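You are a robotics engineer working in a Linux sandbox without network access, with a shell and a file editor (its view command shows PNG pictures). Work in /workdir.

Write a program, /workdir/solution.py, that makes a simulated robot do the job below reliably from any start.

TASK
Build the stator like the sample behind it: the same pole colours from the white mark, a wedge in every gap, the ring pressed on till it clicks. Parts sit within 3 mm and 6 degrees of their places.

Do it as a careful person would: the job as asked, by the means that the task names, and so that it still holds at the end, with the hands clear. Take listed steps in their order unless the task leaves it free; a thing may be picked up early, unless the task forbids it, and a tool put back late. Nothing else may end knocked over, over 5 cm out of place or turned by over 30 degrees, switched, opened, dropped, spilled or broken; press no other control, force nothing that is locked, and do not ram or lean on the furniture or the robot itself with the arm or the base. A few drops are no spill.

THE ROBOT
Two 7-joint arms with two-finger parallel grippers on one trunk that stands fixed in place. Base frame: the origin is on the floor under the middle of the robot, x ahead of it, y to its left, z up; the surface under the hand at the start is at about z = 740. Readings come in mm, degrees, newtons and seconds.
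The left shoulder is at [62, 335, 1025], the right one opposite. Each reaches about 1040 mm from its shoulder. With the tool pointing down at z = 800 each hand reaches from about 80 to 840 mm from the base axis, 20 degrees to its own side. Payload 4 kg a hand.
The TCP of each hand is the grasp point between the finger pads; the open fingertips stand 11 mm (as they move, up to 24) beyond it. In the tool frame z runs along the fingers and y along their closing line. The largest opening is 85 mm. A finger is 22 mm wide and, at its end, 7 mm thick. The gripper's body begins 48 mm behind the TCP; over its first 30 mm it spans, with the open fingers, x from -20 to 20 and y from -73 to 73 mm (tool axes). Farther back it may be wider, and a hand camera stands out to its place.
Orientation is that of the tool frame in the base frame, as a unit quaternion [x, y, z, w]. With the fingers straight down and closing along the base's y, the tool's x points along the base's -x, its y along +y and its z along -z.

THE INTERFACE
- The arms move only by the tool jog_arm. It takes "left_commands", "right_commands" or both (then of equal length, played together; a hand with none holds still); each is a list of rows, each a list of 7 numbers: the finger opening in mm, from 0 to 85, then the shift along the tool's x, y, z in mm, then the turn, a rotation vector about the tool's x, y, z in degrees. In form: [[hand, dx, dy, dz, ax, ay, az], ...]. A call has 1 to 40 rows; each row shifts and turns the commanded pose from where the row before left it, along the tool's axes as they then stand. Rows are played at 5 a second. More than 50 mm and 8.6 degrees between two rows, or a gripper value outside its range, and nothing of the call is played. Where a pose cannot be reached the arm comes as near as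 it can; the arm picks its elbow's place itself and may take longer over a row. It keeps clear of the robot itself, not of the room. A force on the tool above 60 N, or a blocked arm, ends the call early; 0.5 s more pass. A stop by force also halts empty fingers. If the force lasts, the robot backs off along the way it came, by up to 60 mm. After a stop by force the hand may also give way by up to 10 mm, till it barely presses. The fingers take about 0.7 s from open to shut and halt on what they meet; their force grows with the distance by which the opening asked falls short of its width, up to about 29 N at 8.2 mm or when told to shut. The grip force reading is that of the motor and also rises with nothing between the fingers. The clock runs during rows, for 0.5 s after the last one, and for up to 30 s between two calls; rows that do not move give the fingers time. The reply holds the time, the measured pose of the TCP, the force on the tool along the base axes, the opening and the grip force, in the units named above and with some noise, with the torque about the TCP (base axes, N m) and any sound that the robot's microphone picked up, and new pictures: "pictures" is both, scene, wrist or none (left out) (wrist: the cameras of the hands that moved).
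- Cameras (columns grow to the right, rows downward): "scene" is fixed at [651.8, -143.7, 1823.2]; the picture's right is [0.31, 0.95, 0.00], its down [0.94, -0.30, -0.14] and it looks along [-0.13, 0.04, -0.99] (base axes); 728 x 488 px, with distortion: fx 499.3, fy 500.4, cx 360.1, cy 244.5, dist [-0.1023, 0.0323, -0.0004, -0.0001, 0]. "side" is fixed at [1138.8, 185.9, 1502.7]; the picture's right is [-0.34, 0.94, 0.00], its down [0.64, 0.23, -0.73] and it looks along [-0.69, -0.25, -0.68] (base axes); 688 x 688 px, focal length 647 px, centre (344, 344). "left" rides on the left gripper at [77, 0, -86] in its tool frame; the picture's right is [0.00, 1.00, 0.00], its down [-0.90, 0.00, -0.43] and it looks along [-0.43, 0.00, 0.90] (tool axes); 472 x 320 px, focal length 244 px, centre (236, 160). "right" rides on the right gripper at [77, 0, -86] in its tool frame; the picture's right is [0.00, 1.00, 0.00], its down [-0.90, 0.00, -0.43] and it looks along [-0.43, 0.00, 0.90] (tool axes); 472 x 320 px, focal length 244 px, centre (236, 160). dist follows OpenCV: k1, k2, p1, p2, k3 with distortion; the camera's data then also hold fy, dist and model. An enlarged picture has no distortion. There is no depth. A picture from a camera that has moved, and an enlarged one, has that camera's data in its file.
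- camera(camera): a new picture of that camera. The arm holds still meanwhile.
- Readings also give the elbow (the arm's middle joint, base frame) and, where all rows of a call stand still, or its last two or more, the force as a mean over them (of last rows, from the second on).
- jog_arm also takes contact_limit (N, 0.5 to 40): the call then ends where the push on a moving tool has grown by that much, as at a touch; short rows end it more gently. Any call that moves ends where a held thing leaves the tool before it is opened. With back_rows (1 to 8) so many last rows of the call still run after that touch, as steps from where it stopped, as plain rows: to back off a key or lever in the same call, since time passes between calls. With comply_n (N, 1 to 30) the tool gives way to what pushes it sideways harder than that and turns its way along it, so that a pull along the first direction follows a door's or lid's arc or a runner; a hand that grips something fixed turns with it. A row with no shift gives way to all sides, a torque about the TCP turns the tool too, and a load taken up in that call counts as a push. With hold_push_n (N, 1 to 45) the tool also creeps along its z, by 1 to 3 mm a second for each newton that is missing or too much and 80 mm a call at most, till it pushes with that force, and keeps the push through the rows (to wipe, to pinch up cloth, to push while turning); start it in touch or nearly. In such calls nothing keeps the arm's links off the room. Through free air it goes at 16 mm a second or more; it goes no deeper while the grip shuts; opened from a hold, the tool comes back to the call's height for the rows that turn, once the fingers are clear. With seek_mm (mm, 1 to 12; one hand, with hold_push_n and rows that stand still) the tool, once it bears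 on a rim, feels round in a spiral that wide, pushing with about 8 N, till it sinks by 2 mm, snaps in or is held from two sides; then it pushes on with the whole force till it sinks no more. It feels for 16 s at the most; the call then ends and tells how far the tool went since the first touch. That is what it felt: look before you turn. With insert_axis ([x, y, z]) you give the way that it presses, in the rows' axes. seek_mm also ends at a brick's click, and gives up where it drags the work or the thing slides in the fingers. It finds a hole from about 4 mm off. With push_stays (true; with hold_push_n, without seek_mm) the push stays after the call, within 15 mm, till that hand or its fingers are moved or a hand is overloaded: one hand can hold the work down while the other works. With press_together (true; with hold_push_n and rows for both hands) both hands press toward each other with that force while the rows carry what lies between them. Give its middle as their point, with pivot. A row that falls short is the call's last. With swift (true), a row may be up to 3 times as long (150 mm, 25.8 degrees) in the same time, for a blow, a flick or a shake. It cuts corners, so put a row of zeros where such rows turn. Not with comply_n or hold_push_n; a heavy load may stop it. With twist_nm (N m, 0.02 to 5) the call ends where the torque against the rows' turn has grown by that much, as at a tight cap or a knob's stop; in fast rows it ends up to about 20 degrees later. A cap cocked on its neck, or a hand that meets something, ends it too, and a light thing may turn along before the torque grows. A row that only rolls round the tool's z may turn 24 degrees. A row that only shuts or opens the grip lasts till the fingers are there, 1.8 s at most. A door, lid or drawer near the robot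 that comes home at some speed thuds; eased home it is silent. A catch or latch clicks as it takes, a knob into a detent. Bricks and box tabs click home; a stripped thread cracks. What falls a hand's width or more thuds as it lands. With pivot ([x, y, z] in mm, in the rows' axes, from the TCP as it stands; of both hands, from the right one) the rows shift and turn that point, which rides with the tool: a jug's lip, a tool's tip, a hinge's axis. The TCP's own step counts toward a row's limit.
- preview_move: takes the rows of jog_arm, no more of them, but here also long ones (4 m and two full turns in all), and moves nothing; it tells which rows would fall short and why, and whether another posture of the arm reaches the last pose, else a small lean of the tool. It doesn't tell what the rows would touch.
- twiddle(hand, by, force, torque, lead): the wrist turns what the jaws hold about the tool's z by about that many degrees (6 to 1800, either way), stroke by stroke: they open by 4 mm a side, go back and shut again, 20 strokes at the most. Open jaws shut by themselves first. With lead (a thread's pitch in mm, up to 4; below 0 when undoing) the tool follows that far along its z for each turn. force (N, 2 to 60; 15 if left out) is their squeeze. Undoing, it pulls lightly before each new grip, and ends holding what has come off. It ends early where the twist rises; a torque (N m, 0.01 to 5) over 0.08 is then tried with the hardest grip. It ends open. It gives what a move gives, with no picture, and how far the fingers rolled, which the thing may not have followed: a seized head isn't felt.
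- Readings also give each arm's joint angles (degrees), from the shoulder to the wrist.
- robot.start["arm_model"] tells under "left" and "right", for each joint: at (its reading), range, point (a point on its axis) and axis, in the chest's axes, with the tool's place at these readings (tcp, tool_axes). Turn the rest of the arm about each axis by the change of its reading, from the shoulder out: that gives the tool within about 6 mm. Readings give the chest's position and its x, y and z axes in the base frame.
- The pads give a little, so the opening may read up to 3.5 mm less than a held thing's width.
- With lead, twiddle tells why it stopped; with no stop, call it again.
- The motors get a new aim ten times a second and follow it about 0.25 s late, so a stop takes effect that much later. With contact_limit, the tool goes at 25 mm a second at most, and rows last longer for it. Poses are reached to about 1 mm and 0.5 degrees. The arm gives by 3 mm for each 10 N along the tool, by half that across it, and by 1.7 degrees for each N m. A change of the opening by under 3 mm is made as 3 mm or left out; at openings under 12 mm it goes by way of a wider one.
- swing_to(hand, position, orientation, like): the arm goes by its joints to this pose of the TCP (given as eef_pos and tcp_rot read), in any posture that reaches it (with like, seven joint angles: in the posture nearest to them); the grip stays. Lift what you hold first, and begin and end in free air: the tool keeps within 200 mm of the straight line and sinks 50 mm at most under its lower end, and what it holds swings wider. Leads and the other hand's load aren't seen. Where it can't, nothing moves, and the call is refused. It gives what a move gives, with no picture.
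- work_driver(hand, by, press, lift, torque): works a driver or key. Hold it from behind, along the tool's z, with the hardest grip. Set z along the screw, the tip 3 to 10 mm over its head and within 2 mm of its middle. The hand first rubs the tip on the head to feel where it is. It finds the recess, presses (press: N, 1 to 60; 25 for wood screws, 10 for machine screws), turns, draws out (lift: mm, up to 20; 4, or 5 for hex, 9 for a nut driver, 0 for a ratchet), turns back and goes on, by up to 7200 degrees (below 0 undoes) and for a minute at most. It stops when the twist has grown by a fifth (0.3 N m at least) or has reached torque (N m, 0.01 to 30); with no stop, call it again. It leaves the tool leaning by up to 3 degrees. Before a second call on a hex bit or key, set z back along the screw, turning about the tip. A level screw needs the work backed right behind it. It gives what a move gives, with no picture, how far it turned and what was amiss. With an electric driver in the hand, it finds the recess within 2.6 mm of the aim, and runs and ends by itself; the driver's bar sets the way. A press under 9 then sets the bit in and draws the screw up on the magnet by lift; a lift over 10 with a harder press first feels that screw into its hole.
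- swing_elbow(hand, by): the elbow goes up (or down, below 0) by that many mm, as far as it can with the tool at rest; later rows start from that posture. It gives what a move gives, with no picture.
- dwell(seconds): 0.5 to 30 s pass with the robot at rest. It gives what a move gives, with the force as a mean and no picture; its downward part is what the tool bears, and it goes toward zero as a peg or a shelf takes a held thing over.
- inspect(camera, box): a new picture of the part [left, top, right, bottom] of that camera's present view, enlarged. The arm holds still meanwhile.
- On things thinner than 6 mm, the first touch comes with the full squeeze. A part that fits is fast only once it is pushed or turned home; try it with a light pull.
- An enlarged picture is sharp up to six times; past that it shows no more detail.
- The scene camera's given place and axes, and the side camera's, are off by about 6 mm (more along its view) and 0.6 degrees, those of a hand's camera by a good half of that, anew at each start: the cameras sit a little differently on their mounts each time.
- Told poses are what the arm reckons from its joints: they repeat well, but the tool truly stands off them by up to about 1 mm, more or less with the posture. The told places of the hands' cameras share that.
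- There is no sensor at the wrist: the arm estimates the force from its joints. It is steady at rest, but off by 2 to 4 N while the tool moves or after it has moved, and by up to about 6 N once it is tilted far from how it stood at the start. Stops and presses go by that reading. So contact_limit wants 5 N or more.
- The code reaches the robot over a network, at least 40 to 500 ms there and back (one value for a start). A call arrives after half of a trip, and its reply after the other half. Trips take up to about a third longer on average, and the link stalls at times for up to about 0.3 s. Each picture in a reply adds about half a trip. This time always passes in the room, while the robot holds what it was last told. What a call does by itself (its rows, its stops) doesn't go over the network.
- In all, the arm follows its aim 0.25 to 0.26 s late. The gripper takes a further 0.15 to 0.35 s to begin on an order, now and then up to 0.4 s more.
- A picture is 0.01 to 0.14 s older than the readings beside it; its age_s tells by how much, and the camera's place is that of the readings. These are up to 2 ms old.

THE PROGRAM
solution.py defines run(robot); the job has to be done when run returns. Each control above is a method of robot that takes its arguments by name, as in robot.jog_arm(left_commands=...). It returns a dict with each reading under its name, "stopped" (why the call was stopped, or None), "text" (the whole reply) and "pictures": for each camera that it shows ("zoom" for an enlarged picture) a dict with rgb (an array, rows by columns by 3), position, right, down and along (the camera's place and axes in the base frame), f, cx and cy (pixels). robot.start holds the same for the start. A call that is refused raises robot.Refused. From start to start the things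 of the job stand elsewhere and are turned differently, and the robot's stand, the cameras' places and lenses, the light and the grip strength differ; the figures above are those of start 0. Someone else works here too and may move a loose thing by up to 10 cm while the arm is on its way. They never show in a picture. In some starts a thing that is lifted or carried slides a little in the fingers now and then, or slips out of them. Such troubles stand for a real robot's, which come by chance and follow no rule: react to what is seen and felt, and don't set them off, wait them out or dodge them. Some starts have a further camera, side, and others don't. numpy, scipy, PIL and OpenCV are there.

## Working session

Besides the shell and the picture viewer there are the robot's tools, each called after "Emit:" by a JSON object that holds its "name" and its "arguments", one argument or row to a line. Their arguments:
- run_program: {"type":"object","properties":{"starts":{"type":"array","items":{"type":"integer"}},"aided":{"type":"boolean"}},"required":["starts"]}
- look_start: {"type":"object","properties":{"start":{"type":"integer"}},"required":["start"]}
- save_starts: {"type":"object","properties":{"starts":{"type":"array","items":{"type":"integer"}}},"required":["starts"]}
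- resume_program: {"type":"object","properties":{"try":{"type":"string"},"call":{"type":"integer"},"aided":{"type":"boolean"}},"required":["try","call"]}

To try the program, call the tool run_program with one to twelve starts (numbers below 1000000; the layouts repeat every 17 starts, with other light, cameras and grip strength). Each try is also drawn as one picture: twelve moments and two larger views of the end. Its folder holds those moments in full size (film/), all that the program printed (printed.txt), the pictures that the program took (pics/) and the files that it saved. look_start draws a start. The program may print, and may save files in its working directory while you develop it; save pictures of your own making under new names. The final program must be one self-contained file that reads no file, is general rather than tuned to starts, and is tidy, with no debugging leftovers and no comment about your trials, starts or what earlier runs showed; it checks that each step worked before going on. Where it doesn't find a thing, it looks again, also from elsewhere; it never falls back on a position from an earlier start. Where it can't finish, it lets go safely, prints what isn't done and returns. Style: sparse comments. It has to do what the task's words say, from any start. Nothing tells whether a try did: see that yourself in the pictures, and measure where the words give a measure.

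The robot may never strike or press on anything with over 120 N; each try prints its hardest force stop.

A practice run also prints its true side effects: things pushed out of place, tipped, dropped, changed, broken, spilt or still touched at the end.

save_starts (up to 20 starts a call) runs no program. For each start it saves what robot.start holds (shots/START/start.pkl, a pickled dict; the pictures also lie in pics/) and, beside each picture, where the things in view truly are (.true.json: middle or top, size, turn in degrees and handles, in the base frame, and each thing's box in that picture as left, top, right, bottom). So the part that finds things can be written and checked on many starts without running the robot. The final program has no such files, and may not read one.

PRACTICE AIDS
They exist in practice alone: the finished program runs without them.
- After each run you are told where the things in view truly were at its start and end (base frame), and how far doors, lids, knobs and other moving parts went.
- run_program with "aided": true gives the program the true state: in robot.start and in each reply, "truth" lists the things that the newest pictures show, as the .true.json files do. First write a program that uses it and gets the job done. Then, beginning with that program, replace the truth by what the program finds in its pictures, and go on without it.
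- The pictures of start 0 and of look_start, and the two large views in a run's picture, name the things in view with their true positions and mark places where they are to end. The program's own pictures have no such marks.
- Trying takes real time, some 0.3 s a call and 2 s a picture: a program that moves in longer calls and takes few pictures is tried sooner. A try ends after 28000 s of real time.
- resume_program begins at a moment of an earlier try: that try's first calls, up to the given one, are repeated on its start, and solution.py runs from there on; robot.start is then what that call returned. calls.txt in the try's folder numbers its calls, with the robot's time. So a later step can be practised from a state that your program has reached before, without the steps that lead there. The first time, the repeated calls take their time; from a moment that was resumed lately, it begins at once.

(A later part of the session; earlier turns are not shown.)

```bash
cd /workdir; cat src/c_arm.py src/dbg.py src/d_plan.py
```

```text
# ---------------------------------------------------------------- arms

FLIP = np.diag([-1.0, 1.0, -1.0, 1.0])
LENS = frame((77, 0, -86), (0, -25.5, 0)) @ spin(90)      # hand camera in the tool frame
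UPPER_ARM, FOREARM, WRIST, REACH = 421.0, 315.0, 309.5, 727.0
HOME_JOINTS = [-50.0, 13.0, 0.0, 105.0, 0.0, 63.0, 85.0]


def tool(p, yaw, pitch=0.0):
    """Tool pointing down; at yaw 0 its camera is on the robot's side, and pitch swings the camera up."""
    return spin(yaw, p) @ FLIP @ frame(turn=(0, pitch, 0))


def yaw_and_lean(T):
    axis = np.cross(-UP, T[:3, 2])
    lean = unit(axis) * np.degrees(np.arctan2(np.linalg.norm(axis), -T[2, 2]))
    return yaw_of(frame(turn=-lean) @ T @ FLIP), lean


class Arm:
    def __init__(self, robot, side):
        self.robot, self.side = robot, side
        self.sign = 1 if side == 'left' else -1
        self.shoulder = np.array(robot.start['chest position']) + robot.start['arm_model'][side]['point'][1]
        self.mount = np.eye(4)
        self.home = tool((300, 630 * self.sign, 980), 150 * self.sign)
        self.opening = 85.0
        self.heard = []
        self.load = None
        self.read(robot.start)
        self.resync()

    def read(self, reply):
        self.reply = reply
        self.pose = frame(reply[self.side + '_eef_pos'], Rotation.from_quat(reply[self.side + '_tcp_rot']).as_rotvec(degrees=True))
        self.force = np.array(reply[self.side + '_contact_force'])
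        self.width = reply[self.side + '_grip_width']
        self.heard += [line for line in reply['text'].split('\n') if line.startswith('heard')]

    def resync(self):
        """Takes the pose read for the one commanded."""
        rough = self.sign * (165 - self.reply[self.side + '_joint angles'][6]) + bearing(self.wrist(self.pose))
        self.aim, self.yaw = self.pose, rough + wrap(yaw_and_lean(self.pose)[0] - rough)

    def wrist(self, T):
        return carry(T, (0, 0, -WRIST)) - self.shoulder

    def forearm(self, T):
        """Its direction with the elbow up."""
        wrist = self.wrist(T)
        far, out = np.linalg.norm(wrist), unit(wrist)
        along = min(FOREARM, (FOREARM ** 2 - UPPER_ARM ** 2 + far ** 2) / (2 * far))
        return (out * along - unit(UP - out * out[2]) * np.sqrt(max(FOREARM ** 2 - along ** 2, 0))) / FOREARM

    def twist(self, T):
        """How far the last joint stands from the middle of its range."""
        x, y, _ = self.forearm(T) @ T[:3, :3]
        return wrap(np.degrees(np.arctan2(-y, -x)) - self.sign * 165)

    def wound(self, T):
        """The tool's yaw within the wrist's range."""
        rough = self.sign * 165 + bearing(self.wrist(T)) + self.twist(T)
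        return rough + wrap(yaw_and_lean(T)[0] - rough)

    def strain(self, T):
        """How ill a pose suits the arm; infinite out of its range."""
        if T[2, 2] > -0.55 or (far := np.linalg.norm(self.wrist(T))) > REACH:
            return np.inf
        forearm, twist = self.forearm(T), abs(self.twist(T))
        bend = unit(self.wrist(T)[:2]) @ (forearm[:2] * -T[2, 2] + T[:2, 2] * forearm[2])
        if twist > 160 or bend < 0.1 or forearm @ T[:3, 2] < -0.4:
            return np.inf
        return (max(0, far - 690) / 20) ** 2 + (max(0, twist - 115) / 20) ** 2 + (max(0, 0.35 - bend) / 0.15) ** 2 + (tilt_of(T) / 20) ** 2

    def unwind(self):
        """At home, swings the arm into its usual posture if the shoulder is wound over."""
        joints = self.reply[self.side + '_joint angles']
        if joints[1] < 0 or abs(joints[0]) > 100:
            try:
                self.read(self.robot.swing_to(hand=self.side, position=self.home[:3, 3].tolist(), like=HOME_JOINTS,
                                              orientation=Rotation.from_matrix(self.home[:3, :3]).as_quat().tolist()))
            except self.robot.Refused:
                print('   unwind refused')  #D
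                return
            print('   unwound', joints, self.reply[self.side + '_joint angles'])  #D
            self.resync()

    def can(self, *targets):
        rows = [[float(v) for v in row] for row, _, _ in self.rows(targets, 300, 45)]
        try:
            text = self.robot.preview_move(**{self.side + '_commands': rows})['text']
            if 'short' in text: print('   preview', text[:200], self.reply[self.side + '_joint angles'])  #D
            return 'short' not in text
        except self.robot.Refused:
            return True

    def reachable(self, T):
        """T, drawn level towards the shoulder till it lies within reach."""
        wrist = self.wrist(T)
        over = np.hypot(*wrist[:2]) - np.sqrt((REACH + 3) ** 2 - wrist[2] ** 2)
        return shifted(T, -heading(bearing(wrist)) * max(over, 0))

    def rows(self, targets, step, turn, start=None):
        rows, here, yaw = [], self.aim if start is None else start, self.yaw
        for target in targets:
            lean, (end_yaw, end_lean) = yaw_and_lean(here)[1], yaw_and_lean(target)
            end_yaw = yaw + wrap(end_yaw - yaw) if abs(wrap(end_yaw - yaw)) < 10 and abs(self.twist(target)) > 160 else self.wound(target)
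            p, way = here[:3, 3], target[:3, 3] - here[:3, 3]
            angle = np.hypot(end_yaw - yaw, np.linalg.norm(end_lean - lean))
            n = int(np.ceil(max(np.linalg.norm(way) / step, angle / turn, 1e-6)))
            for t in np.arange(1, n + 1) / n:
                y = yaw + t * (end_yaw - yaw)
                there = frame(p + t * way, lean + t * (end_lean - lean)) @ spin(y) @ FLIP
                change = inv(here) @ there
                rows.append(([self.opening, *change[:3, 3], *turn_of(change)], there, y))
                here = there
            yaw = end_yaw
        return rows

    def jog(self, rows, **options):
        try:
            self.read(self.robot.jog_arm(**{self.side + '_commands': [[float(v) for v in r] for r in rows]}, **options))
        except self.robot.Refused as refusal:
            raise Trouble('a move of the %s arm was refused: %s' % (self.side, refusal))
        return not self.reply['stopped'] and 'short by' not in self.reply['text']

    def still(self, n):
        return [[self.opening] + [0] * 6] * n

    def move(self, *targets, opening=None, step=45.0, turn=7.5, rest=0, **options):
        """Goes through the targets; False if the arm stopped or fell short on the way."""
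        if opening is not None:
            self.opening = opening
        plan = self.rows(targets, step, turn)
        for first in range(0, len(plan), 36):
            part = plan[first:first + 36]
            last = first + 36 >= len(plan)
            if not self.jog([row for row, _, _ in part] + self.still(rest * last), **options):
                self.resync()
                return False
            _, self.aim, self.yaw = part[-1]
        return True

    def rise(self, height):
        """Goes straight up into free air, where the pose read is the one commanded."""
        self.move(self.reachable(raised(self.aim, height)), step=15, rest=2)
        self.resync()

    def grip(self, opening, rest=3):
        self.opening = opening
        self.jog(self.still(rest))
        return self.width

    def release(self, opening):
        self.load = None
        self.grip(opening)
        self.rise(30)

    def look(self, points, margin):
        """A picture of the hand camera, enlarged to the given points."""
        wide = View(self.robot.start['pictures'][self.side])
        wide.T = self.pose @ LENS @ self.mount
        uv, size = wide.project(points), np.array(wide.rgb.shape[1::-1])
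        pad = margin * wide.scale(points).max()
        low, high = (uv.min(0) - pad).clip(0, size), (uv.max(0) + pad).clip(0, size)
        half = size / 2 * np.clip(((high - low) / size).max(), 1 / 6, 1)
        middle = ((low + high) / 2).clip(half, size - half)
        reply = self.robot.inspect(camera=self.side, box=[int(round(v)) for v in (*(middle - half), *(middle + half))])
        self.truth = reply.get('truth', [])  #D
        view = View(reply['pictures']['zoom'])
        view.told = shifted(view.told, (self.pose - view.told @ inv(LENS))[:3, 3])     # tied to the tool's own reading
        view.T = view.told @ self.mount
        view.truth = dict(truth=self.truth, width=self.width, load=self.load and (self.load.kind, self.load.hold))  #D
        view.screens = [(hand_shape(self.width), self.pose)]
        return view


DBG = [0]
SAID = []
out = print
def print(*a):
    with open('log.txt', 'a') as f: out(*a, file=f)
def draw(view, items, name):
    im = cv2.resize(view.rgb[:, :, ::-1], None, fx=2, fy=2, interpolation=cv2.INTER_CUBIC)
    for shape, T in items:
        P = carry(T, shape.points)
        seen = view.shows(P, [i for i in items if i[1] is not T]) & shape.facing(T, view.eye)
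        for u in view.project(P[seen]) * 2 - .5:
            cv2.circle(im, tuple((u * 8).astype(int).tolist()), 7, (255, 0, 255) if shape is WEDGE else (0, 255, 0), -1, cv2.LINE_AA, 3)
    DBG[0] += 1
    cv2.imwrite(f'd{DBG[0]:03d}_{name}.jpg', im)
    import pickle; pickle.dump((view.rgb, view.f, view.centre, view.told, view.T, [T for _, T in view.screens], [T for _, T in items], getattr(view, 'truth', None)), open(f'd{DBG[0]:03d}_{name}.pkl', 'wb'))
    print('      ->', DBG[0], name)
def show(T): return np.r_[T[:3, 3], turn_of(T)].round(2).tolist()
def said(A): return [l for l in A.reply['text'].split('\n') if not any(k in l for k in ('eef_pos','tcp_rot','contact_force','moment','grip_','joint ang','elbow','chest','time_s','allow a turn','mean force','truth'))]
def error(arm, kind, P):
    T = [t for t in getattr(arm, 'truth', []) if kind in t['name']]
    if not T: return ''
    c = carry(P, (0, 0, {'wedge': 26, 'ring': 15.5}.get(kind, 33)))
    if tilt_of(P) > 20: c = (carry(P, shape_of(kind).corners).max(0) + carry(P, shape_of(kind).corners).min(0)) / 2
    t = min(T, key=lambda t: np.linalg.norm(t['centre'] - c))
    return 'ERR %s %.0f tilt %s' % ((c - t['centre']).round(1).tolist(), wrap(yaw_of(P) - t['yaw']), t.get('tilt'))


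# ---------------------------------------------------------------- planning

class Grip:
    """A tool pose in a part's frame, and the part's width between the fingers."""

    def __init__(self, T, width, spare, cost):
        self.T, self.width, self.opening, self.cost = T, width, min(width + spare, 85), cost


def seating_grips(kind):
    """The ways to hold an upright part that let it be put in its seat."""
    if kind == 'ring':
        ways = [((s * TAB_R, 0, TAB_TOP - 9.5), 90, TAB_T, 16, 1.0) for s in (1, -1)]
        ways += [((s * (TAB_R + 2.5), 0, TAB_TOP - 15), 0, TAB_W, 14, 0.0) for s in (1, -1)]
    elif kind == 'wedge':
        ways = [((1.45, -3.3 * s, WEDGE_H - 15), 30 * s, 23.2, 15, 0.0) for s in (1, -1)]
        ways += [((0, 0, WEDGE_H - 15), 90, WEDGE_L, 14, 1.5)]
    else:
        ways = [((0, 0, POLE_H - 11.3), 90, POLE_T, 18, 0.0)]
    return [Grip(tool(tip + UP * 11 * abs(np.sin(np.radians(pitch))), yaw + flip, pitch) @ frame((0, 0, -fingertip(width))),
                 width, spare, cost + (min(pitch, 0) / 25) ** 2)
            for tip, yaw, width, spare, cost in ways for flip in (0, 180) for pitch in (0, 8, -8, 16, -16, 24, -24, 32, -32, 40)]


def free_grips(kind, P, floor):
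    """The ways to take a part from above, however it stands or lies."""
    if kind == 'ring':
        return seating_grips(kind)
    shape, found = shape_of(kind), []
    pinches = [(60.2, 0), (-60.2, 0), (0, 1), (30.6, 2), (-30.6, 2)] if kind == 'wedge' else [(90, 0), (0, 0.5)]
    for axis, cost in [(heading(a), cost) for a, cost in pinches] + [(UP, 1)]:
        y, span = P[:3, :3] @ axis, shape.corners @ axis
        width, middle = np.ptp(span), shape.middle + axis * ((span.max() + span.min()) / 2 - shape.middle @ axis)
        if abs(y[2]) > 0.65:
            continue
        for flip, pitch, depth in itertools.product((1, -1), range(-55, 56, 11), (10, -2)):
            T, down = np.eye(4), unit(y * y[2] - UP)
            T[:3, :3] = np.array([np.cross(y, down) * flip, y * flip, down]).T
            T = T @ frame(turn=(0, pitch, 0))
            T[:3, 3] = carry(P, middle - UP * 12 * (T[:3, 2] @ P[:3, 2])) + T[:3, 2] * (depth - fingertip(width))
            sunk = max(0, max(floor, shape.foot(P) - 3) + 1.5 - carry(T, hand_points(width + 7))[:, 2].min())
            T = shifted(T, down * sunk / down[2])
            pinched = carry(inv(T) @ P, shape.points)
            pinched = pinched[(abs(pinched[:, 0]) < 11) & (pinched[:, 2] < fingertip(width)), 1]
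            if len(pinched) and np.ptp(pinched) > width - 3:
                found.append(Grip(inv(P) @ T, width, 14, cost + (depth < 0) * 4 + 20 * y[2] ** 2))
    return found


@functools.cache
def hand_points(opening):
    """Points over the outside of the fingers, the gripper, its camera and the wrist."""
    w, tip = opening / 2, fingertip(opening)
    boxes = [((-11, 0, 11), (s * w, s * (w + 7.5)), (tip, tip - 12, tip - 24)) for s in (1, -1)]
    boxes += [((-14, 14), (s * w, s * (w + 12), s * (w + 22)), (tip - 26, -25)) for s in (1, -1)]
    boxes += [((-38, -20, 20, 38), range(-73, 74, 18), (-48, -85)), ((45, 60, 80, 103), (-24, 0, 24), (-63, -90, -112))]
    return np.vstack([np.stack(np.meshgrid(*box), -1).reshape(-1, 3) for box in boxes] + [circle(54, z, 30) for z in range(-82, -300, -24)])


def clearance(points, posts, floor):
    """The least distance of the points from the floor and from posts (x, y, radius, top)."""
    posts = np.reshape(posts, (-1, 4))
    beside = np.linalg.norm(points[:, None, :2] - posts[:, :2], axis=2) - posts[:, 2]
    return min(np.maximum(beside, points[:, 2:] - posts[:, 3]).min(initial=np.inf), points[:, 2].min() - floor)


def crowding(T, opening, posts, bodies, floor):
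    points = carry(T, hand_points(opening))
    room = clearance(points, posts, -np.inf)
    fixed = min([shape.distance(pose, points) for shape, pose in bodies] + [np.inf])
    if room < -4 or fixed < 0 or points[:, 2].min() < floor:
        return np.inf
    return (max(0, 7 - min(room, fixed + 3)) / 3) ** 2


def viewpoints(arm, target, distance, posts):
    """Tool poses that aim the hand camera at the target: (strain, pose, bearing of the eye, slant)."""
    axis = heading(bearing(arm.shoulder - target) + 90)
    found = []
    for lean in range(-16, 50, 8):
        for yaw in range(0, 360, 15):
            T = frame(turn=axis * lean) @ tool((0, 0, 0), yaw)
            eye = T @ LENS
            for extra in range(0, 100, 24):
                Q = shifted(T, target - eye[:3, 2] * (distance + extra) - eye[:3, 3])
                if (strain := arm.strain(Q)) < np.inf and clearance(carry(Q, hand_points(85)), posts, SAFE_Z) > 10:
                    found.append((strain + extra / 12, Q, bearing(-eye[:3, 2]), tilt_of(eye)))
                    break
    return found
```

```bash
cd /workdir; sed -n 1,330p src/e_job.py
```

```text
# ---------------------------------------------------------------- the job

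class Load:
    """A part in a hand: its pose in the tool frame, and where it can be stood down."""

    def __init__(self, kind, grip, hold, stand):
        self.kind, self.shape, self.grip, self.hold, self.stand = kind, shape_of(kind), grip, hold, stand


class Job:
    def __init__(self, robot):
        self.robot = robot
        self.mishaps = Trouble, robot.Refused, ValueError, cv2.error      # the last two: a picture that cannot be worked out
        self.arms = [Arm(robot, 'left'), Arm(robot, 'right')]
        self.busy = list(self.arms)       # arms that are not parked
        self.housing = {}                 # its frame as each arm reckons it, x towards the mark
        self.centre = None
        self.sample = None
        self.offset = np.zeros(2)         # from the scene camera's places to the hands'
        self.floor = TABLE_Z
        self.loose = []                   # (kind, place) on the table
        self.failed = []                  # (kind, place, arm) where a part could not be taken
        self.empty = []                   # (kind, place) where there proved to be none
        self.missed = []                  # tool poses at which a grip failed
        self.stray = None                 # the kind of a part that may have fallen into the housing
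        self.spots = []                   # places where something was seen to stand
        self.todo = None                  # (kind, seat in the housing's frame)
        self.seated = []

    # ---- getting about

    def posts(self, shrink=0):
        """The sample and the loose parts, as (x, y, radius, top)."""
        posts = []
        if self.sample is not None:
            posts += [(*self.sample, 88, self.floor + 93)]
            posts += [(*(self.sample + heading(a)[:2] * 115), 42, self.floor + 165) for a in range(-75, 76, 15)]
        for kind, place in self.loose:
            if kind == 'ring':
                posts += [(*(place + p[:2]), 12 - shrink, self.floor + TAB_TOP) for p in circle(TAB_R, 0, 15)]
            else:
                posts += [(*place, (15 if kind == 'wedge' else 23) - shrink, self.floor + height_of(kind))]
        return posts

    def built(self, H):
        return [(shape_of(kind), H @ seat) for kind, seat in self.seated]

    def bodies(self, arm):
        H = self.housing[arm]
        return [(HOUSING, H), (BASE, H)] + self.built(H)

    def travel(self, arm, T, opening=None, rest=2):
        """Goes up, across and down to T, with hand and load above everything on the table."""
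        if arm not in self.busy:
            self.busy.append(arm)
        points = np.vstack([hand_points(arm.width), carry(arm.load.hold, arm.load.shape.corners)]) if arm.load else hand_points(85)
        posts, low = self.posts(), min(T[2, 3], arm.aim[2, 3])
        for z in np.arange(low, low + 300, 12):
            way = [arm.reachable(at_height(pose, max(z, pose[2, 3]))) for pose in (arm.aim, T)]
            poses = [pose for _, pose, _ in arm.rows(way[1:], 25, 10, way[0])]
            if all(clearance(carry(pose, points), posts, SAFE_Z) > 8 for pose in poses + way[:1]):
                break
        if gap(way[0], arm.aim)[0] > 3 and opening not in (None, arm.opening):
            self.must(arm, arm.move(way[0], step=30))
        self.must(arm, arm.move(*way, T, opening=opening, step=32 if arm.load else 45, turn=6.5 if arm.load else 8, rest=rest))
        if rest and gap(arm.pose, T)[0] > 2.5:
            print('   off', show(inv(T) @ arm.pose))  #D
            arm.resync()
            self.must(arm, arm.move(T, step=15, rest=rest))

    def must(self, arm, went):
        self.check_load(arm)
        if not went:
            print('   stop', said(arm))  #D
            raise Trouble('the %s arm stopped on its way' % arm.side)

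    def check_load(self, arm):
        if arm.load and arm.width < arm.load.grip.width - 5:
            print('   lost', said(arm), arm.width, (arm.pose - self.picked)[:3, 3], arm.reply['time_s'], arm.heard)  #D
            self.stray, arm.load = arm.load.kind, None
            raise Trouble('the %s slipped out of the fingers' % name(self.stray))

    def park(self, arm):
        self.travel(arm, arm.home, rest=0)
        arm.unwind()
        self.busy.remove(arm)

    def view_from(self, arms, target, distance, side=None, slant=30, twist=None):
        """Takes the hand camera that suits best to a view of the target; returns its arm."""
        options = []
        for arm in arms:
            for cost, T, eye_side, eye_slant in viewpoints(arm, np.array(target, float), distance, self.posts()):
                cost = 0.3 * cost + (0 if slant is None else (eye_slant - slant) / 8) ** 2
                cost += (0 if side is None else wrap(eye_side - side) / 20) ** 2
                cost += abs(arm.wound(T) - arm.yaw) / 200 if twist is None else ((arm.twist(T) - twist) / 15) ** 2
                options.append((cost, arm, T))
        for _, arm, T in sorted(options, key=first)[:12]:
            self.clear_for(arm)
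            if arm.can(T):
                self.travel(arm, T, opening=85)
                return arm
        raise Trouble('no hand camera can be brought to look at %d, %d' % (target[0], target[1]))

    def clear_for(self, arm):
        for other in self.busy[:]:
            if other is not arm:
                self.park(other)

    # ---- looking

    def overviews(self):
        """Views of the table from above, from the scene camera and then from the hands, each with its offset."""
        self.clear_for(None)
        yield Overview(self.robot.camera(camera='scene')['pictures']['scene']), self.offset
        for y in (120, 380):
            for arm in self.arms:
                self.view_from([arm], (620, y * arm.sign, self.floor), 430, slant=15)
                yield Overview(self.robot.camera(camera=arm.side)['pictures'][arm.side]), np.zeros(2)

    def find_stators(self):
        for seen, offset in self.overviews():
            if self.centre is None:
                self.centre = seen.housing()
            if self.centre is not None and (place := seen.sample_stator(self.centre[:2, 3] - offset)) is not None:
                self.sample = place + offset
                return
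        raise Trouble('the %s is not to be seen' % ('housing' if self.centre is None else 'sample'))

    def survey(self, thorough=False):
        """Finds the loose parts."""
        found = []
        for seen, offset in itertools.islice(self.overviews(), None if thorough else 1):
            stators = self.centre[:2, 3] - offset, self.sample - offset
            spots = [(kind, p + offset) for kind in COLOURS + ('wedge', 'ring') for p in seen.parts(kind, *stators, thorough)]
            found += [(kind, p) for kind, p in spots if all(k != kind or apart(p, q) > 30 for k, q in found)]
        self.loose = found
        print('survey', self.offset.round(), self.sample.round(), [(k[0], *p.round().astype(int).tolist()) for k, p in self.loose])  #D

    def align_scene(self):
        """Measures how far the scene camera's places lie off those of the hands."""
        seen, _ = next(self.overviews())
        self.offset = (self.centre - seek(HOUSING, seen.view, [self.centre], 50)[0])[:2, 3]
        self.find_stators()

    def calibrate(self, arm):
        """Measures the housing from several sides, and with it how the hand camera sits."""
        rim, views = carry(self.centre, circle(HOUSING_R, 0)), []
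        for twists in ((120, 40, -40, -120), (-80, 0, 80)):
            for twist in twists:
                self.view_from([arm], self.centre[:3, 3], 225, slant=None, twist=twist * -arm.sign)
                views.append(arm.look(rim, 40))
            for view in views:
                view.T = view.told
            T, share, mount = find_housing(views, self.centre)
            print(arm.side, 'housing', show(T), round(share, 2), 'mount', show(mount))  #D
            if share > 0.6:
                draw(views[0], [(HOUSING, T)], 'cal')  #D
                arm.mount, self.housing[arm] = mount, T
                self.centre, self.floor = T, T[2, 3] - RIM
                return
        raise Trouble('the housing could not be measured')

    def find_housing_mark(self):
        for side in (180, 120, 240, 60, 300, 0):
            arm = self.view_from(self.arms, self.centre[:3, 3] - 15 * UP, 250, side, 48)
            H = self.housing[arm]
            view = arm.look(carry(H, circle(HOUSING_R, -15)), 20)
            angle = find_mark(view, H[:2, 3], H[2, 3], yaw_of(H) + np.arange(0, 360, 60))
            print('mark', angle); draw(view, [(HOUSING, H)], 'mark')  #D
            if angle is not None:
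                self.housing = {a: T @ spin(60 * round((angle - yaw_of(T)) / 60)) for a, T in self.housing.items()}
                return
        raise Trouble("the housing's white mark was not found")

    def read_sample(self):
        """The sample's pole colours, anticlockwise from its white mark."""
        rim = self.floor + RIM
        for side in (180, 135, 225, 160, 200, 90, 270):
            arm = self.view_from(self.arms, (*self.sample, rim - 10), 290, side, 43)
            view = arm.look(circle(RING_OUT, rim - 10) + (*self.sample, 0), 45)
            ring, share = find_level_ring(view, self.sample, 40, rim - RING_SEAT)
            mark = find_mark(view, ring[:2, 3], rim, np.arange(0, 360, 1.0))
            print('sample', show(ring), round(share, 2), mark); draw(view, [(RING, ring)], 'sample')  #D
            if share > 0.4 and mark is not None:
                amounts = pole_colours(view, ring[:2, 3], rim, mark + np.arange(0, 360, 60))
                print(amounts.astype(float).round(2).tolist())  #D
                second, most = np.sort(amounts, 1)[:, 1:].T
                if (most > 0.2).all() and (most > 2 * second).all():
                    self.sample = ring[:2, 3]
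                    return [COLOURS[i] for i in amounts.argmax(1)]
        raise Trouble('the sample could not be read')

    def look_at(self, arm, points, margin):
        """A picture of the points that knows what the stator hides."""
        view = arm.look(points, margin)
        if apart(points.mean(0), self.centre[:2, 3]) < 230:
            view.screens += self.bodies(arm)
        return view

    def locate_ring(self, arm, place, inside):
        """The ring's pose near the place; one look does if it lies flat."""
        target, views, side = np.array([*place, self.floor + (50 if inside else 10)]), [], None
        for n in range(4):
            wide = inside and n == 0
            self.view_from([arm], target, 330 if wide else 250, side, 15 if wide else 28)
            views.append(self.look_at(arm, circle(RING_OUT + 110 * wide, 0) + target, 35))
            places = [target] + list(target + circle(115, 0, 60)) * wide
            P, merit = find_ring(views, places, 65 if wide else 30, self.floor)
            print('  locate ring', show(P), round(merit, 2), error(arm, 'ring', P)); draw(views[-1], [(RING, P)], 'ring')  #D
            if merit < 0.5:
                return None
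            if merit > 0.64 and (n > 0 or tilt_of(P) < 1 and not inside):
                return P
            target, side = RING.centre(P), bearing(views[-1].eye - target) + 100
        return P if merit > 0.56 else None

    def locate(self, arm, kind, place, inside):
        """The pose of the pole or wedge near the place, from as many looks as it takes to be sure."""
        shape, target = shape_of(kind), np.array([*place, self.floor + (55 if inside else 28)])
        alike = [self.housing[arm] @ seat for k, seat in self.seated if k == kind]
        radius, views, side = 65 if inside else 26, [], None
        for n in range(4):
            self.view_from([arm], target, 140 + 1.5 * max(shape.radius, radius), side, 18 if inside else 38)
            views.append(self.look_at(arm, target + circle(radius + shape.radius - 30, 0, 45), 36))
            P, merit, lead = find_part(views, kind, target, radius, self.floor + PLATE_H * inside, alike)
            print('  locate', kind, P is not None and show(P), round(merit, 2), round(lead, 2), P is not None and error(arm, kind, P)); draw(views[-1], [(shape, P)] * (P is not None), 'find')  #D
            if merit < 0.4:
                return None
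            sure, side = merit > 0.7 and lead > 0.04 and (n > 0 or upright(P) and not inside), bearing(views[-1].eye - target) + 100
            if shape is POLE:
                evidence = sum(tail_evidence(view, P) for view in views)
                print('    tail', round(evidence, 2))  #D
                if evidence < 0:
                    P = fit_resting(shape, P @ spin(180), views, [1, 0.6, 0.4])[0]
                if upright(P) and abs(evidence) < 0.65:
                    sure, side = False, side + wrap(yaw_of(P) - side, 180)
            if sure:
                return P
            target, radius = shape.centre(P), 26
        return P if merit > 0.62 else None

    # ---- handling

    def plan(self, arm, kind, P, ways, goals, seating=False):
        """The best of the grips that takes the part from P to one of the goals, and that goal; None if there is none."""
        tried = sum(k == kind and apart(p, shape_of(kind).centre(P)) < 45 for k, p, _ in self.failed)
        posts, bodies, options = self.posts(5 * max(tried - 1, 0)), self.bodies(arm), []
        for grip in ways:
            T = P @ grip.T
            cost = grip.cost + (arm.strain(T) + arm.strain(raised(T, 95))) / 2
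            cost += 15 * sum(far < 12 and angle < 20 for far, angle in (gap(T, other) for other in self.missed))
            if cost < np.inf and (cost := cost + crowding(T, grip.opening, posts, bodies, self.floor)) < np.inf:
                for goal in goals:
                    if (strain := arm.strain(goal @ grip.T)) < np.inf:
                        options.append((cost + (strain + arm.strain(raised(goal @ grip.T, 85))) / 2, grip, goal))
        options = [(cost + crowding(goal @ grip.T, grip.opening, posts, bodies * (not seating), self.floor), grip, goal)
                   for cost, grip, goal in sorted(options, key=first)[:600]]
        refused = []
        for cost, grip, goal in sorted(options, key=first):
            if cost == np.inf or len(refused) == 10:
                break
            if refused.count(grip) < 2:
                self.clear_for(arm)
                if arm.can(raised(P @ grip.T, 95), P @ grip.T, raised(P @ grip.T, 95), raised(goal @ grip.T, 85), goal @ grip.T):
                    print('  plan', arm.side, round(cost, 1), 'w', round(grip.width, 1), 'tilt', round(tilt_of(P @ grip.T)), round(tilt_of(goal @ grip.T)), 'twist', round(arm.twist(P @ grip.T)), round(arm.twist(goal @ grip.T)), 'goal', goal[:3, 3].round(), round(tilt_of(goal)))  #D
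                    return grip, goal
                refused.append(grip)
        print('  no plan', arm.side, len(ways), len(options), len(refused))  #D
        return None

    def pick(self, arm, kind, P, grip):
        shape, across = shape_of(kind), (P @ grip.T)[:3, 1]
        back = unit(UP - across * across[2])
        self.travel(arm, shifted(P @ grip.T, 42 * back), opening=grip.opening)
        view = self.look_at(arm, carry(P, shape.corners), 15)
        P, share, cover = find_again(view, kind, P)
        print('  hover', show(P), round(share, 2), round(cover, 2), error(arm, kind, P)); draw(view, [(shape, P)], 'hover')  #D
        if share < 0.4 or cover < 0.5 or share + cover < 1.15:
            raise Trouble('the %s is no longer where it was seen' % name(kind))
        if shape is POLE and upright(P) and fit_resting(shape, P @ spin(180), [view], [1, 0.6, 0.4])[1] > share + 0.06:
            raise Trouble('the %s stands the other way round' % name(kind))
        T = P @ grip.T
        self.missed.append(T)
        went = arm.move(shifted(T, 28 * back), T, step=8, contact_limit=8, rest=1)
        self.must(arm, went or gap(arm.pose, T)[0] < 4)
        width = arm.grip(0, 4)
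        print('  grip', went, width, arm.force, show(inv(T) @ arm.pose), arm.reply['time_s'])  #D
        if abs(width - grip.width) > 3.5:
            arm.release(grip.opening)
            raise Trouble('the grip on the %s is not right' % name(kind))
        self.missed.pop()
        arm.load = Load(kind, grip, inv(arm.pose) @ P, P)
        self.picked = arm.pose  #D

    def measure(self, arm):
        """Finds how the load sits in the hand; returns the housing's pose in the same picture."""
        load, H = arm.load, self.housing[arm]
        P = arm.pose @ load.hold
        view = arm.look(carry(P, load.shape.corners), 28)
        print('  predicted', error(arm, load.kind, P), arm.reply['time_s'])  #D
        P, merit = find_held(view, load.kind, P, arm.pose, [H @ seat for kind, seat in self.seated if kind == load.kind])
        screens = [(load.shape, P)] + self.built(H)
        seen, share, _ = fit(HOUSING, H, [view], [1, 1, 0.7, 0.1, 0.1, 0.3], [1, 0.6, 0.4], screens=screens)
        print('  measure', show(inv(arm.pose @ load.hold) @ P), round(merit, 2), 'H', show(inv(H) @ seen), round(share, 2), arm.width, arm.force, error(arm, load.kind, P)); draw(view, [(HOUSING, seen)] + screens, 'held')  #D
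        if merit < (0.4 if load.kind == 'ring' else 0.65):
            raise Trouble('it is unclear how the %s sits in the fingers' % name(load.kind))
        load.hold = inv(arm.pose) @ P
        return seen if share > 0.6 else H

    def insert(self, arm, seat):
        """Lowers the load into its seat as far as the fingers can go, and lets go."""
        load = arm.load
        inward, over, engaged = {'wedge': (0.3, 15.5, 46), 'ring': (0, 1, 4.5)}.get(load.kind, (0.4, 2, 28))
        for x, y in ((0, 0), (0, 0), (0.6, 1.2), (0.6, -1.2), (-0.8, 0)):
            for _ in range(3):
                self.travel(arm, at_height(self.housing[arm] @ seat, SAFE_Z + 10) @ inv(load.hold))
                before, H = load.hold, self.measure(arm)
                if max(gap(before, load.hold)) < 4:
                    break
            goal = H @ seat @ frame((x - inward, y, 0))
            lowest = carry(goal @ inv(load.hold), hand_points(arm.width))[:, 2].min()
            stop = max(2, H[2, 3] + over - lowest)
            self.must(arm, arm.move(at_height(goal, SAFE_Z + 1) @ inv(load.hold), step=4, rest=2))
            print('  entry', show(inv(goal) @ arm.pose @ load.hold))  #D
            arm.resync()
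            T = raised(goal, stop) @ inv(load.hold)
            for step, limit in ((3.5, 14), (2, 17), (2, 20)):
                went = arm.move(T, step=step, contact_limit=limit, rest=1)
```

```bash
cd /workdir; sed -n 331,640p src/e_job.py
```

```text
                print('  down', went, round(stop, 1), show(inv(goal) @ arm.pose @ load.hold), arm.force, arm.width)  #D
                self.check_load(arm)
                if arm.pose[2, 3] - T[2, 3] < max(engaged - stop, 2.5):
                    return arm.release(load.grip.width + 10)
                guided = (0.6 * (arm.pose - T)[:3, 3]).clip(-0.7, 0.7)
                T = at_height(shifted(arm.pose, guided), T[2, 3])
            self.must(arm, arm.move(raised(arm.aim, 15), step=5))
        self.stray = load.kind
        self.todo.sort(key=lambda item: (stage(item[0]), gap(item[1], seat)[0] < 1))
        raise Trouble('the %s does not go in' % name(load.kind))

    def standing_out(self, arm, kind, seat):
        """How far the part stands over its seat; None if it is not seen there."""
        shape, H = shape_of(kind), self.housing[arm]
        view = arm.look(carry(H @ seat, shape.corners), 15)
        screens = [(HOUSING, H)] + self.built(H)
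        results = []
        for height in range(0, 45, 4):
            P, share, _ = fit(shape, raised(H @ seat, height), [view], [0.7, 0.7, 3, 1, 1, 1], [2, 1.2, 0.8, 0.5], screens=screens)
            results.append((share - 0.012 * max(0, (P - H @ seat)[2, 3]), share, P))
            if share > 0.8:
                break
        _, share, P = max(results, key=first)
        print('  seated', show(inv(H @ seat) @ P), round(share, 2), len(results), error(arm, kind, P), said(arm)); draw(view, [(shape, P)] + screens, 'seated')  #D
        there = share > 0.62 and apart(P[:2, 3], (H @ seat)[:2, 3]) < 2.5 and (kind == 'ring' or top_shows(view, kind, P, screens))
        return (P - H @ seat)[2, 3] if there else None

    def settle(self, arm, kind, seat):
        """Checks that the part is home, and pushes it down with the shut fingers if it hangs."""
        top, T = carry(self.housing[arm] @ seat, UP * height_of(kind)), arm.aim
        T = shifted(T, top - carry(T, UP * fingertip(0)) + UP * 11 * np.sin(np.radians(tilt_of(T))))
        for push in (10, 20, 30, None):
            height = self.standing_out(arm, kind, seat)
            if height is None:
                self.view_from([arm], top, 190, slant=20)
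                height = self.standing_out(arm, kind, seat)
            if height is not None and height < {'ring': 5.5, 'wedge': 9}.get(kind, 2.3):
                self.seated.append((kind, seat))
                self.todo = [item for item in self.todo if item[1] is not seat]
                return
            if height is None or push is None or kind == 'ring':
                break
            self.travel(arm, raised(T, max(height + 15, 35)), opening=0)
            arm.move(raised(T, 0.5), step=4, contact_limit=push)
            print('  pushed', push, (arm.pose - T)[:3, 3], arm.force)  #D
            arm.rise(30)
            arm.grip(40)
        self.stray = kind
        raise Trouble('the %s is not in its seat' % name(kind))

    def press_poses(self, arm):
        """Poses for the shut fingers on the ring's tab on the arm's side, the best first."""
        H = self.housing[arm]
        outward = H[:3, 1] * np.sign(H[1, 1]) * arm.sign
        tab = H[:3, 3] + outward * TAB_R + UP * (TAB_TOP - RING_SEAT)
        options = []
        for direction in (bearing(outward), bearing(arm.shoulder - tab)):
            for lean in range(0, 31, 6):
                for yaw in range(-30, 31, 15):
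                    T = frame(tab, heading(direction + 90) * lean) @ tool((0, 0, 0), bearing(-outward) + yaw)
                    T = raised(T @ frame((0, 0, -fingertip(0))), 7 * np.sin(np.radians(lean)))
                    room = ((carry(T, hand_points(0)) - H[:3, 3]) @ outward).min()
                    options.append((arm.strain(raised(T, 30)) + (max(0, 35 - room) / 5) ** 2, T))
        return [T for cost, T in sorted(options, key=first)[:8] if cost < np.inf]

    def press(self):
        """Presses both tabs of the ring at once till it clicks."""
        for arm in sorted(self.arms, key=lambda a: a not in self.busy):
            T = next((T for T in self.press_poses(arm) if arm.can(raised(T, 30), raised(T, -3))), None)
            if T is None:
                raise Trouble('the %s hand cannot reach the ring' % arm.side)
            print('  press', arm.side, round(tilt_of(T)), round(arm.twist(T)))  #D
            self.travel(arm, raised(T, 16), opening=0)
        for arm in self.arms:
            arm.move(raised(arm.aim, -13), step=3, contact_limit=8)
            print('  touch', arm.side, arm.pose[:3, 3], arm.force)  #D
        for push in (22, 35):
            reply = self.robot.jog_arm(**{a.side + '_commands': a.still(10) for a in self.arms}, hold_push_n=push)
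            for arm in self.arms:
                arm.read(reply)
                print('  push', push, arm.side, arm.pose[:3, 3], arm.force, said(arm))  #D
            if self.locked():
                break
        rows = {a.side + '_commands': [[0.0, *(a.pose[2, :3] * 8), 0, 0, 0]] * 8 + a.still(2) for a in self.arms}
        reply = self.robot.jog_arm(**rows)
        for arm in self.arms:
            arm.read(reply)
            arm.resync()
        if not self.locked():
            raise Trouble('the ring did not click')

    def locked(self):
        return self.todo == [] and any('snap' in sound or 'click' in sound for arm in self.arms for sound in arm.heard)

    def free_spots(self, kind):
        """Places on the bare table, among the things seen on it, that suit both arms."""
        hull = cv2.convexHull(np.float32(self.spots))
        posts, found = self.posts() + [(*self.centre[:2, 3], 120, self.floor + RIM)], []
        for x in np.arange(-200, 200, 15.0) + self.centre[0, 3]:
            for y in np.arange(-400, 400, 15.0) + self.centre[1, 3]:
                room = clearance(np.array([[x, y, self.floor + 5]]), posts, -np.inf) - shape_of(kind).radius
                if room > 5 and cv2.pointPolygonTest(hull, (x, y), True) >= 0:
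                    far = max(apart((x, y), a.shoulder) for a in self.arms)
                    found.append((max(far, 620) - 3 * min(room, 40), (x, y)))
        spots = []
        for _, place in sorted(found, key=first):
            if len(spots) < 5 and all(apart(place, other) > 55 for other in spots):
                spots.append(place)
        return spots

    def set_down(self, arm):
        load, goal = arm.load, arm.load.stand
        self.travel(arm, raised(goal, SAFE_Z + 10 - TABLE_Z) @ inv(load.hold))
        P = arm.pose @ load.hold
        view = arm.look(carry(P, load.shape.corners), 28)
        P, merit = find_held(view, load.kind, P, arm.pose)
        print('  in hand', show(inv(arm.pose @ load.hold) @ P), round(merit, 2), arm.width, error(arm, load.kind, P)); draw(view, [(load.shape, P)], 'inhand')  #D
        if merit > 0.6:
            load.hold = inv(arm.pose) @ P
        T = goal @ inv(load.hold)
        self.must(arm, arm.move(raised(T, 22), step=20))
        for limit in (6, 12):
            arm.move(raised(T, -4), step=3, contact_limit=limit, rest=1)
            if arm.pose[2, 3] < T[2, 3] + 4:
                break
        print('  set down', show(inv(goal) @ arm.pose @ load.hold), arm.force, round(merit, 2))  #D
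        arm.release(load.grip.opening)
        self.loose.insert(0, (load.kind, load.shape.centre(goal)[:2]))

    def handy_rests(self, kind, spots):
        """Lying poses on the spots from which the part is easily stood up."""
        shape, posts, bodies, found = shape_of(kind), self.posts(), self.bodies(self.arms[0]), []
        for roll in {s * r % 360 for r in rests(kind) for s in (1, -1)}:
            P = shape.placed(lying(roll, 0), (0, 0), self.floor)
            ways = [g for g in free_grips(kind, P, self.floor) if g.cost < 3 and max(tilt_of(g.T), tilt_of(P @ g.T)) < 48]
            goals = [spin(yaw, (*spot, 0)) @ P for spot in spots for yaw in range(0, 360, 30)]
            costs = [min([strain + crowding(goal @ g.T, g.opening, posts, bodies, self.floor) for g in ways for arm in self.arms
                          if (strain := arm.strain(goal @ g.T) + arm.strain(raised(goal @ g.T, 95))) < 20] + [np.inf]) for goal in goals]
            found += [goal for cost, goal in sorted(zip(costs, goals), key=first)[:24] if cost < min(costs) + 4]
        return found

    def rearrange(self, arm, kind, P):
        """Stands the part on a free spot; failing that, lays it there so that it can be stood up next."""
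        shape, spots, ways = shape_of(kind), self.free_spots(kind), free_grips(kind, P, self.floor)
        ends = [np.eye(4)] + [shape.turnover] * (kind != 'ring')
        goals = [shape.placed(spin(yaw) @ end, spot, self.floor) for spot in spots for yaw in range(0, 360, 30) for end in ends]
        for last in (kind == 'ring', True):
            for hand in sorted(self.arms, key=lambda a: a is not arm):
                if way := self.plan(hand, kind, P, ways, goals):
                    self.pick(hand, kind, P, way[0])
                    hand.load.stand = way[1]
                    self.set_down(hand)
                    self.failed += [(kind, self.loose[0][1], hand)] * upright(P)
                    return
            if last:
                raise Trouble('the %s cannot be gripped' % name(kind))
            goals = self.handy_rests(kind, spots)

    def choose(self, kind, seat):
        """The arm and the loose part that suit the seat best."""
        def count(records, place):
            return [record for record in records if record[0] == kind and apart(record[1], place) < 20]

        options, missing = [], sum(k == kind for k, _ in self.todo)
        places = sorted((p for k, p in self.loose if k == kind), key=lambda p: len(count(self.empty, p)))
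        places = [self.centre[:2, 3]] + places * (self.stray != kind)
        for rank, place in enumerate(places):
            for arm in self.arms:
                doubt = 60 * (rank == 0) + 30 * (rank > missing) + 40 * len(count(self.empty, place))
                doubt += sum(32 if hand is arm else 12 for _, _, hand in count(self.failed, place))
                at_seat = min(arm.strain(raised(self.housing[arm] @ seat, 60) @ g.T) for g in seating_grips(kind))
                far = apart(place, arm.shoulder)
                options.append((min(at_seat, 30) + (max(0, far - 640) / 30) ** 2 + far / 1000 + doubt, (arm, place)))
        return min(options, key=first)[1]

    def fill(self, kind):
        """Brings a part to one of the open seats of its kind, or to where it is easier to take."""
        shape, seats = shape_of(kind), [seat for k, seat in self.todo if k == kind]
        arm, place = self.choose(kind, seats[0])
        print(kind, 'to', round(yaw_of(seats[0])), 'by', arm.side, 'from', place.round(), 't', arm.reply['time_s'])  #D
        self.failed.append((kind, place, arm))
        self.stray, H = None, self.housing[arm]
        inside = bool(apart(place, H[:2, 3]) < 20)
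        if inside:
            self.view_from([arm], H[:3, 3], 200, slant=12)
            for seat in seats:
                if self.standing_out(arm, kind, seat) is not None:
                    return self.settle(arm, kind, seat)
        P = self.locate_ring(arm, place, inside) if kind == 'ring' else self.locate(arm, kind, place, inside)
        if P is None:
            self.empty.append(self.failed.pop())
            raise Trouble('no %s is to be seen at %d, %d' % (name(kind), *place))
        if upright(P) and shape.foot(P) < self.floor + 4:
            self.spots.append(shape.centre(P)[:2])
        self.loose = [(k, p) for k, p in self.loose if k != kind or apart(p, shape.centre(P)) > (25 if upright(P) else 45)]
        for seat in seats * (upright(P) or kind == 'ring'):
            goals = [H @ seat @ spin(a) for a in (0, 180)[:1 + (kind == 'ring')]]
            if not any(apart(P[:2, 3], goal[:2, 3]) < 2.5 and gap(P, goal)[1] < 5 for goal in goals):
                way = self.plan(arm, kind, P, seating_grips(kind), goals, seating=True)
                if way is None:
                    continue
                self.pick(arm, kind, P, way[0])
                self.insert(arm, inv(H) @ way[1])
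            self.settle(arm, kind, seat)
            break
        else:
            self.rearrange(arm, kind, P)
        self.failed = [record for record in self.failed if record[1] is not place]

    def recover(self):
        """Stands down what a hand holds and takes both hands out of the way."""
        for _ in range(3):
            try:
                for arm in self.arms:
                    if arm.load:
                        self.set_down(arm)
                return self.clear_for(None)
            except self.mishaps as trouble:
                print('Trying again:', trouble)
        raise Trouble('the hands cannot be cleared')

    def retry(self, step, *args):
        for _ in range(2):
            try:
                return step(*args)
            except self.mishaps as trouble:
                print('Trying again:', trouble)
                SAID.append(str(trouble))  #D
                self.recover()
        return step(*args)

    def build(self):
        self.retry(self.find_stators)
        for arm in self.arms:
            self.retry(self.calibrate, arm)
        self.retry(self.align_scene)
        self.retry(self.survey)
        self.spots = list(carry(self.centre, circle(120, 0, 45))[:, :2])
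        for colour in COLOURS:
            self.spots += [place for kind, place in self.loose if kind == colour][:2]
        self.retry(self.find_housing_mark)
        colours = self.retry(self.read_sample)
        print(colours)  #D
        self.todo = [(c, spin(60 * k) @ frame((POLE_R, 0, -CORE_TOP))) for k, c in enumerate(colours)]
        self.todo.sort(key=lambda item: -apart((self.housing[self.arms[0]] @ item[1])[:2, 3], self.arms[0].shoulder))
        self.todo += [('wedge', spin(60 * k + 30) @ frame((WEDGE_R, 0, -CORE_TOP))) for k in range(6)]
        self.todo += [('ring', spin(90, (0, 0, -RING_SEAT)))]
        self.assemble()
        self.retry(self.lock)

    def lock(self):
        self.assemble()
        try:
            self.press()
        except Trouble:
            self.todo, self.stray = [self.seated.pop()], 'ring'      # the next go first looks where the ring is
            raise

    def assemble(self):
        setbacks = 0
        while self.todo:
            self.dump()  #D
            kind, left = self.stray or self.todo[0][0], len(self.todo)
            for arm in self.arms:
                arm.heard = []
            try:
                self.fill(kind)
            except self.mishaps as trouble:
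                print('TROUBLE', trouble, [(a.width, a.heard) for a in self.arms]); SAID.append('%d %s' % (max(a.reply['time_s'] for a in self.arms), str(trouble)[4:28]))  #D
                print('Trying again:', trouble)
                self.recover()
                self.retry(self.survey, setbacks % 4 == 3)
                if setbacks % 3 == 2:
                    self.todo.sort(key=lambda item: (stage(item[0]), item[0] == kind))
            setbacks = 0 if len(self.todo) < left else setbacks + 1
            if setbacks > 14:
                raise Trouble('the %s could not be fitted' % name(kind))

    def report(self):
        if self.locked():
            return 'Done: poles and wedges are seated and the ring has clicked.'
        if self.todo is None:
            return 'Not done: no part is fitted.'
        return 'Not done: ' + ', '.join(['fitting a ' + name(kind) for kind, _ in self.todo] + ['locking the ring']) + '.'
    def dump(self):  #D
        import pickle; pickle.dump(dict({k: getattr(self, k) for k in ('floor', 'offset', 'seated', 'todo', 'sample', 'loose', 'spots', 'centre')}, housing={a.side: self.housing[a] for a in self.arms}, mount={a.side: a.mount for a in self.arms}), open('state%d.pkl' % len(self.seated), 'wb'))  #D


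def stage(kind):
    return {'wedge': 1, 'ring': 2}.get(kind, 0)


def name(kind):
    return kind + ' pole' if kind in COLOURS else kind


def run(robot):
    job = Job(robot)
    for step in (job.build, job.recover):
        try:
            step()
        except job.mishaps as trouble:
            print('Stopped:', trouble)
            out('STOPPED', trouble)  #D
    print(job.report())
    out(job.report()[:90], [s for s in SAID if not s.endswith(" D") and "is to be seen" not in s][:6], len(SAID))  #D
```

```bash
cd /workdir; rm -rf src_v6; cp -r src src_v6; grep -n "View(" src/{a_geom,b_vision,b2_find,c_arm,d_plan,e_job}.py; grep -n "balanced_hsv" src/*.py; cat my/ed.py; ls runs | tail -14; ls runs/031_start1031 | head -100; grep -n "TROUBLE\|Trying" runs/031_start1031/log.txt
```

```text
src/b2_find.py:400:        self.view = View(dict(picture, rgb=cv2.undistort(picture['rgb'], lens, picture.get('dist', np.zeros(5)), None, ideal)))
src/c_arm.py:163:        wide = View(self.robot.start['pictures'][self.side])
src/c_arm.py:172:        view = View(reply['pictures']['zoom'])
src/b2_find.py:26:def balanced_hsv(rgb):
src/b2_find.py:56:    hsv = balanced_hsv(view.rgb)
src/b2_find.py:385:    hsv = balanced_hsv(view.rgb)
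src/b2_find.py:401:        self.hsv = balanced_hsv(self.view.rgb)
def sub(path, old, new, n=1):
    path='/workdir/src/'+path
    s=open(path).read(); assert s.count(old)==n, (path, old, s.count(old)); open(path,'w').write(s.replace(old,new))
030_start1020
030_start1021
031_start1015
031_start1022
031_start1023
031_start1024
031_start1025
031_start1026
031_start1027
031_start1028
031_start1029
031_start1030
031_start1031
031_start1032
calls.txt
d001_cal.jpg
d001_cal.pkl
d002_cal.jpg
d002_cal.pkl
d003_mark.jpg
d003_mark.pkl
d004_sample.jpg
d004_sample.pkl
d005_find.jpg
d005_find.pkl
d006_hover.jpg
d006_hover.pkl
d007_held.jpg
d007_held.pkl
d008_seated.jpg
d008_seated.pkl
d009_find.jpg
d009_find.pkl
d010_find.jpg
d010_find.pkl
d011_hover.jpg
d011_hover.pkl
d012_held.jpg
d012_held.pkl
d013_seated.jpg
d013_seated.pkl
d014_find.jpg
d014_find.pkl
d015_hover.jpg
d015_hover.pkl
d016_held.jpg
d016_held.pkl
d017_seated.jpg
d017_seated.pkl
d018_find.jpg
d018_find.pkl
d019_find.jpg
d019_find.pkl
d020_hover.jpg
d020_hover.pkl
d021_held.jpg
d021_held.pkl
d022_seated.jpg
d022_seated.pkl
d023_find.jpg
d023_find.pkl
d024_find.jpg
d024_find.pkl
d025_hover.jpg
d025_hover.pkl
d026_inhand.jpg
d026_inhand.pkl
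d027_find.jpg
d027_find.pkl
d028_hover.jpg
d028_hover.pkl
d029_held.jpg
d029_held.pkl
d030_seated.jpg
d030_seated.pkl
d031_find.jpg
d031_find.pkl
d032_find.jpg
d032_find.pkl
d033_hover.jpg
d033_hover.pkl
d034_held.jpg
d034_held.pkl
d035_seated.jpg
d035_seated.pkl
d036_find.jpg
d036_find.pkl
d037_find.jpg
d037_find.pkl
d038_find.jpg
d038_find.pkl
d039_find.jpg
d039_find.pkl
d040_hover.jpg
d040_hover.pkl
d041_held.jpg
d041_held.pkl
d042_seated.jpg
d042_seated.pkl
d043_find.jpg
d043_find.pkl
d044_hover.jpg
d044_hover.pkl
d045_held.jpg
d045_held.pkl
d046_seated.jpg
d046_seated.pkl
d047_seated.jpg
d047_seated.pkl
d048_seated.jpg
d048_seated.pkl
d049_seated.jpg
d049_seated.pkl
d050_find.jpg
163:TROUBLE no wedge is to be seen at 519, -397 [(34.4, []), (85.1, [])]
164:Trying again: no wedge is to be seen at 519, -397
200:TROUBLE the wedge is not in its seat [(34.4, []), (84.7, [])]
201:Trying again: the wedge is not in its seat
245:TROUBLE no wedge is to be seen at 489, 535 [(85.1, []), (33.7, [])]
246:Trying again: no wedge is to be seen at 489, 535
270:TROUBLE no wedge is to be seen at 519, -397 [(85.1, []), (85.1, [])]
271:Trying again: no wedge is to be seen at 519, -397
276:TROUBLE no wedge is to be seen at 489, 535 [(85.1, []), (85.1, [])]
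277:Trying again: no wedge is to be seen at 489, 535
284:TROUBLE no wedge is to be seen at 654, -69 [(85.1, []), (85.1, [])]
285:Trying again: no wedge is to be seen at 654, -69
```

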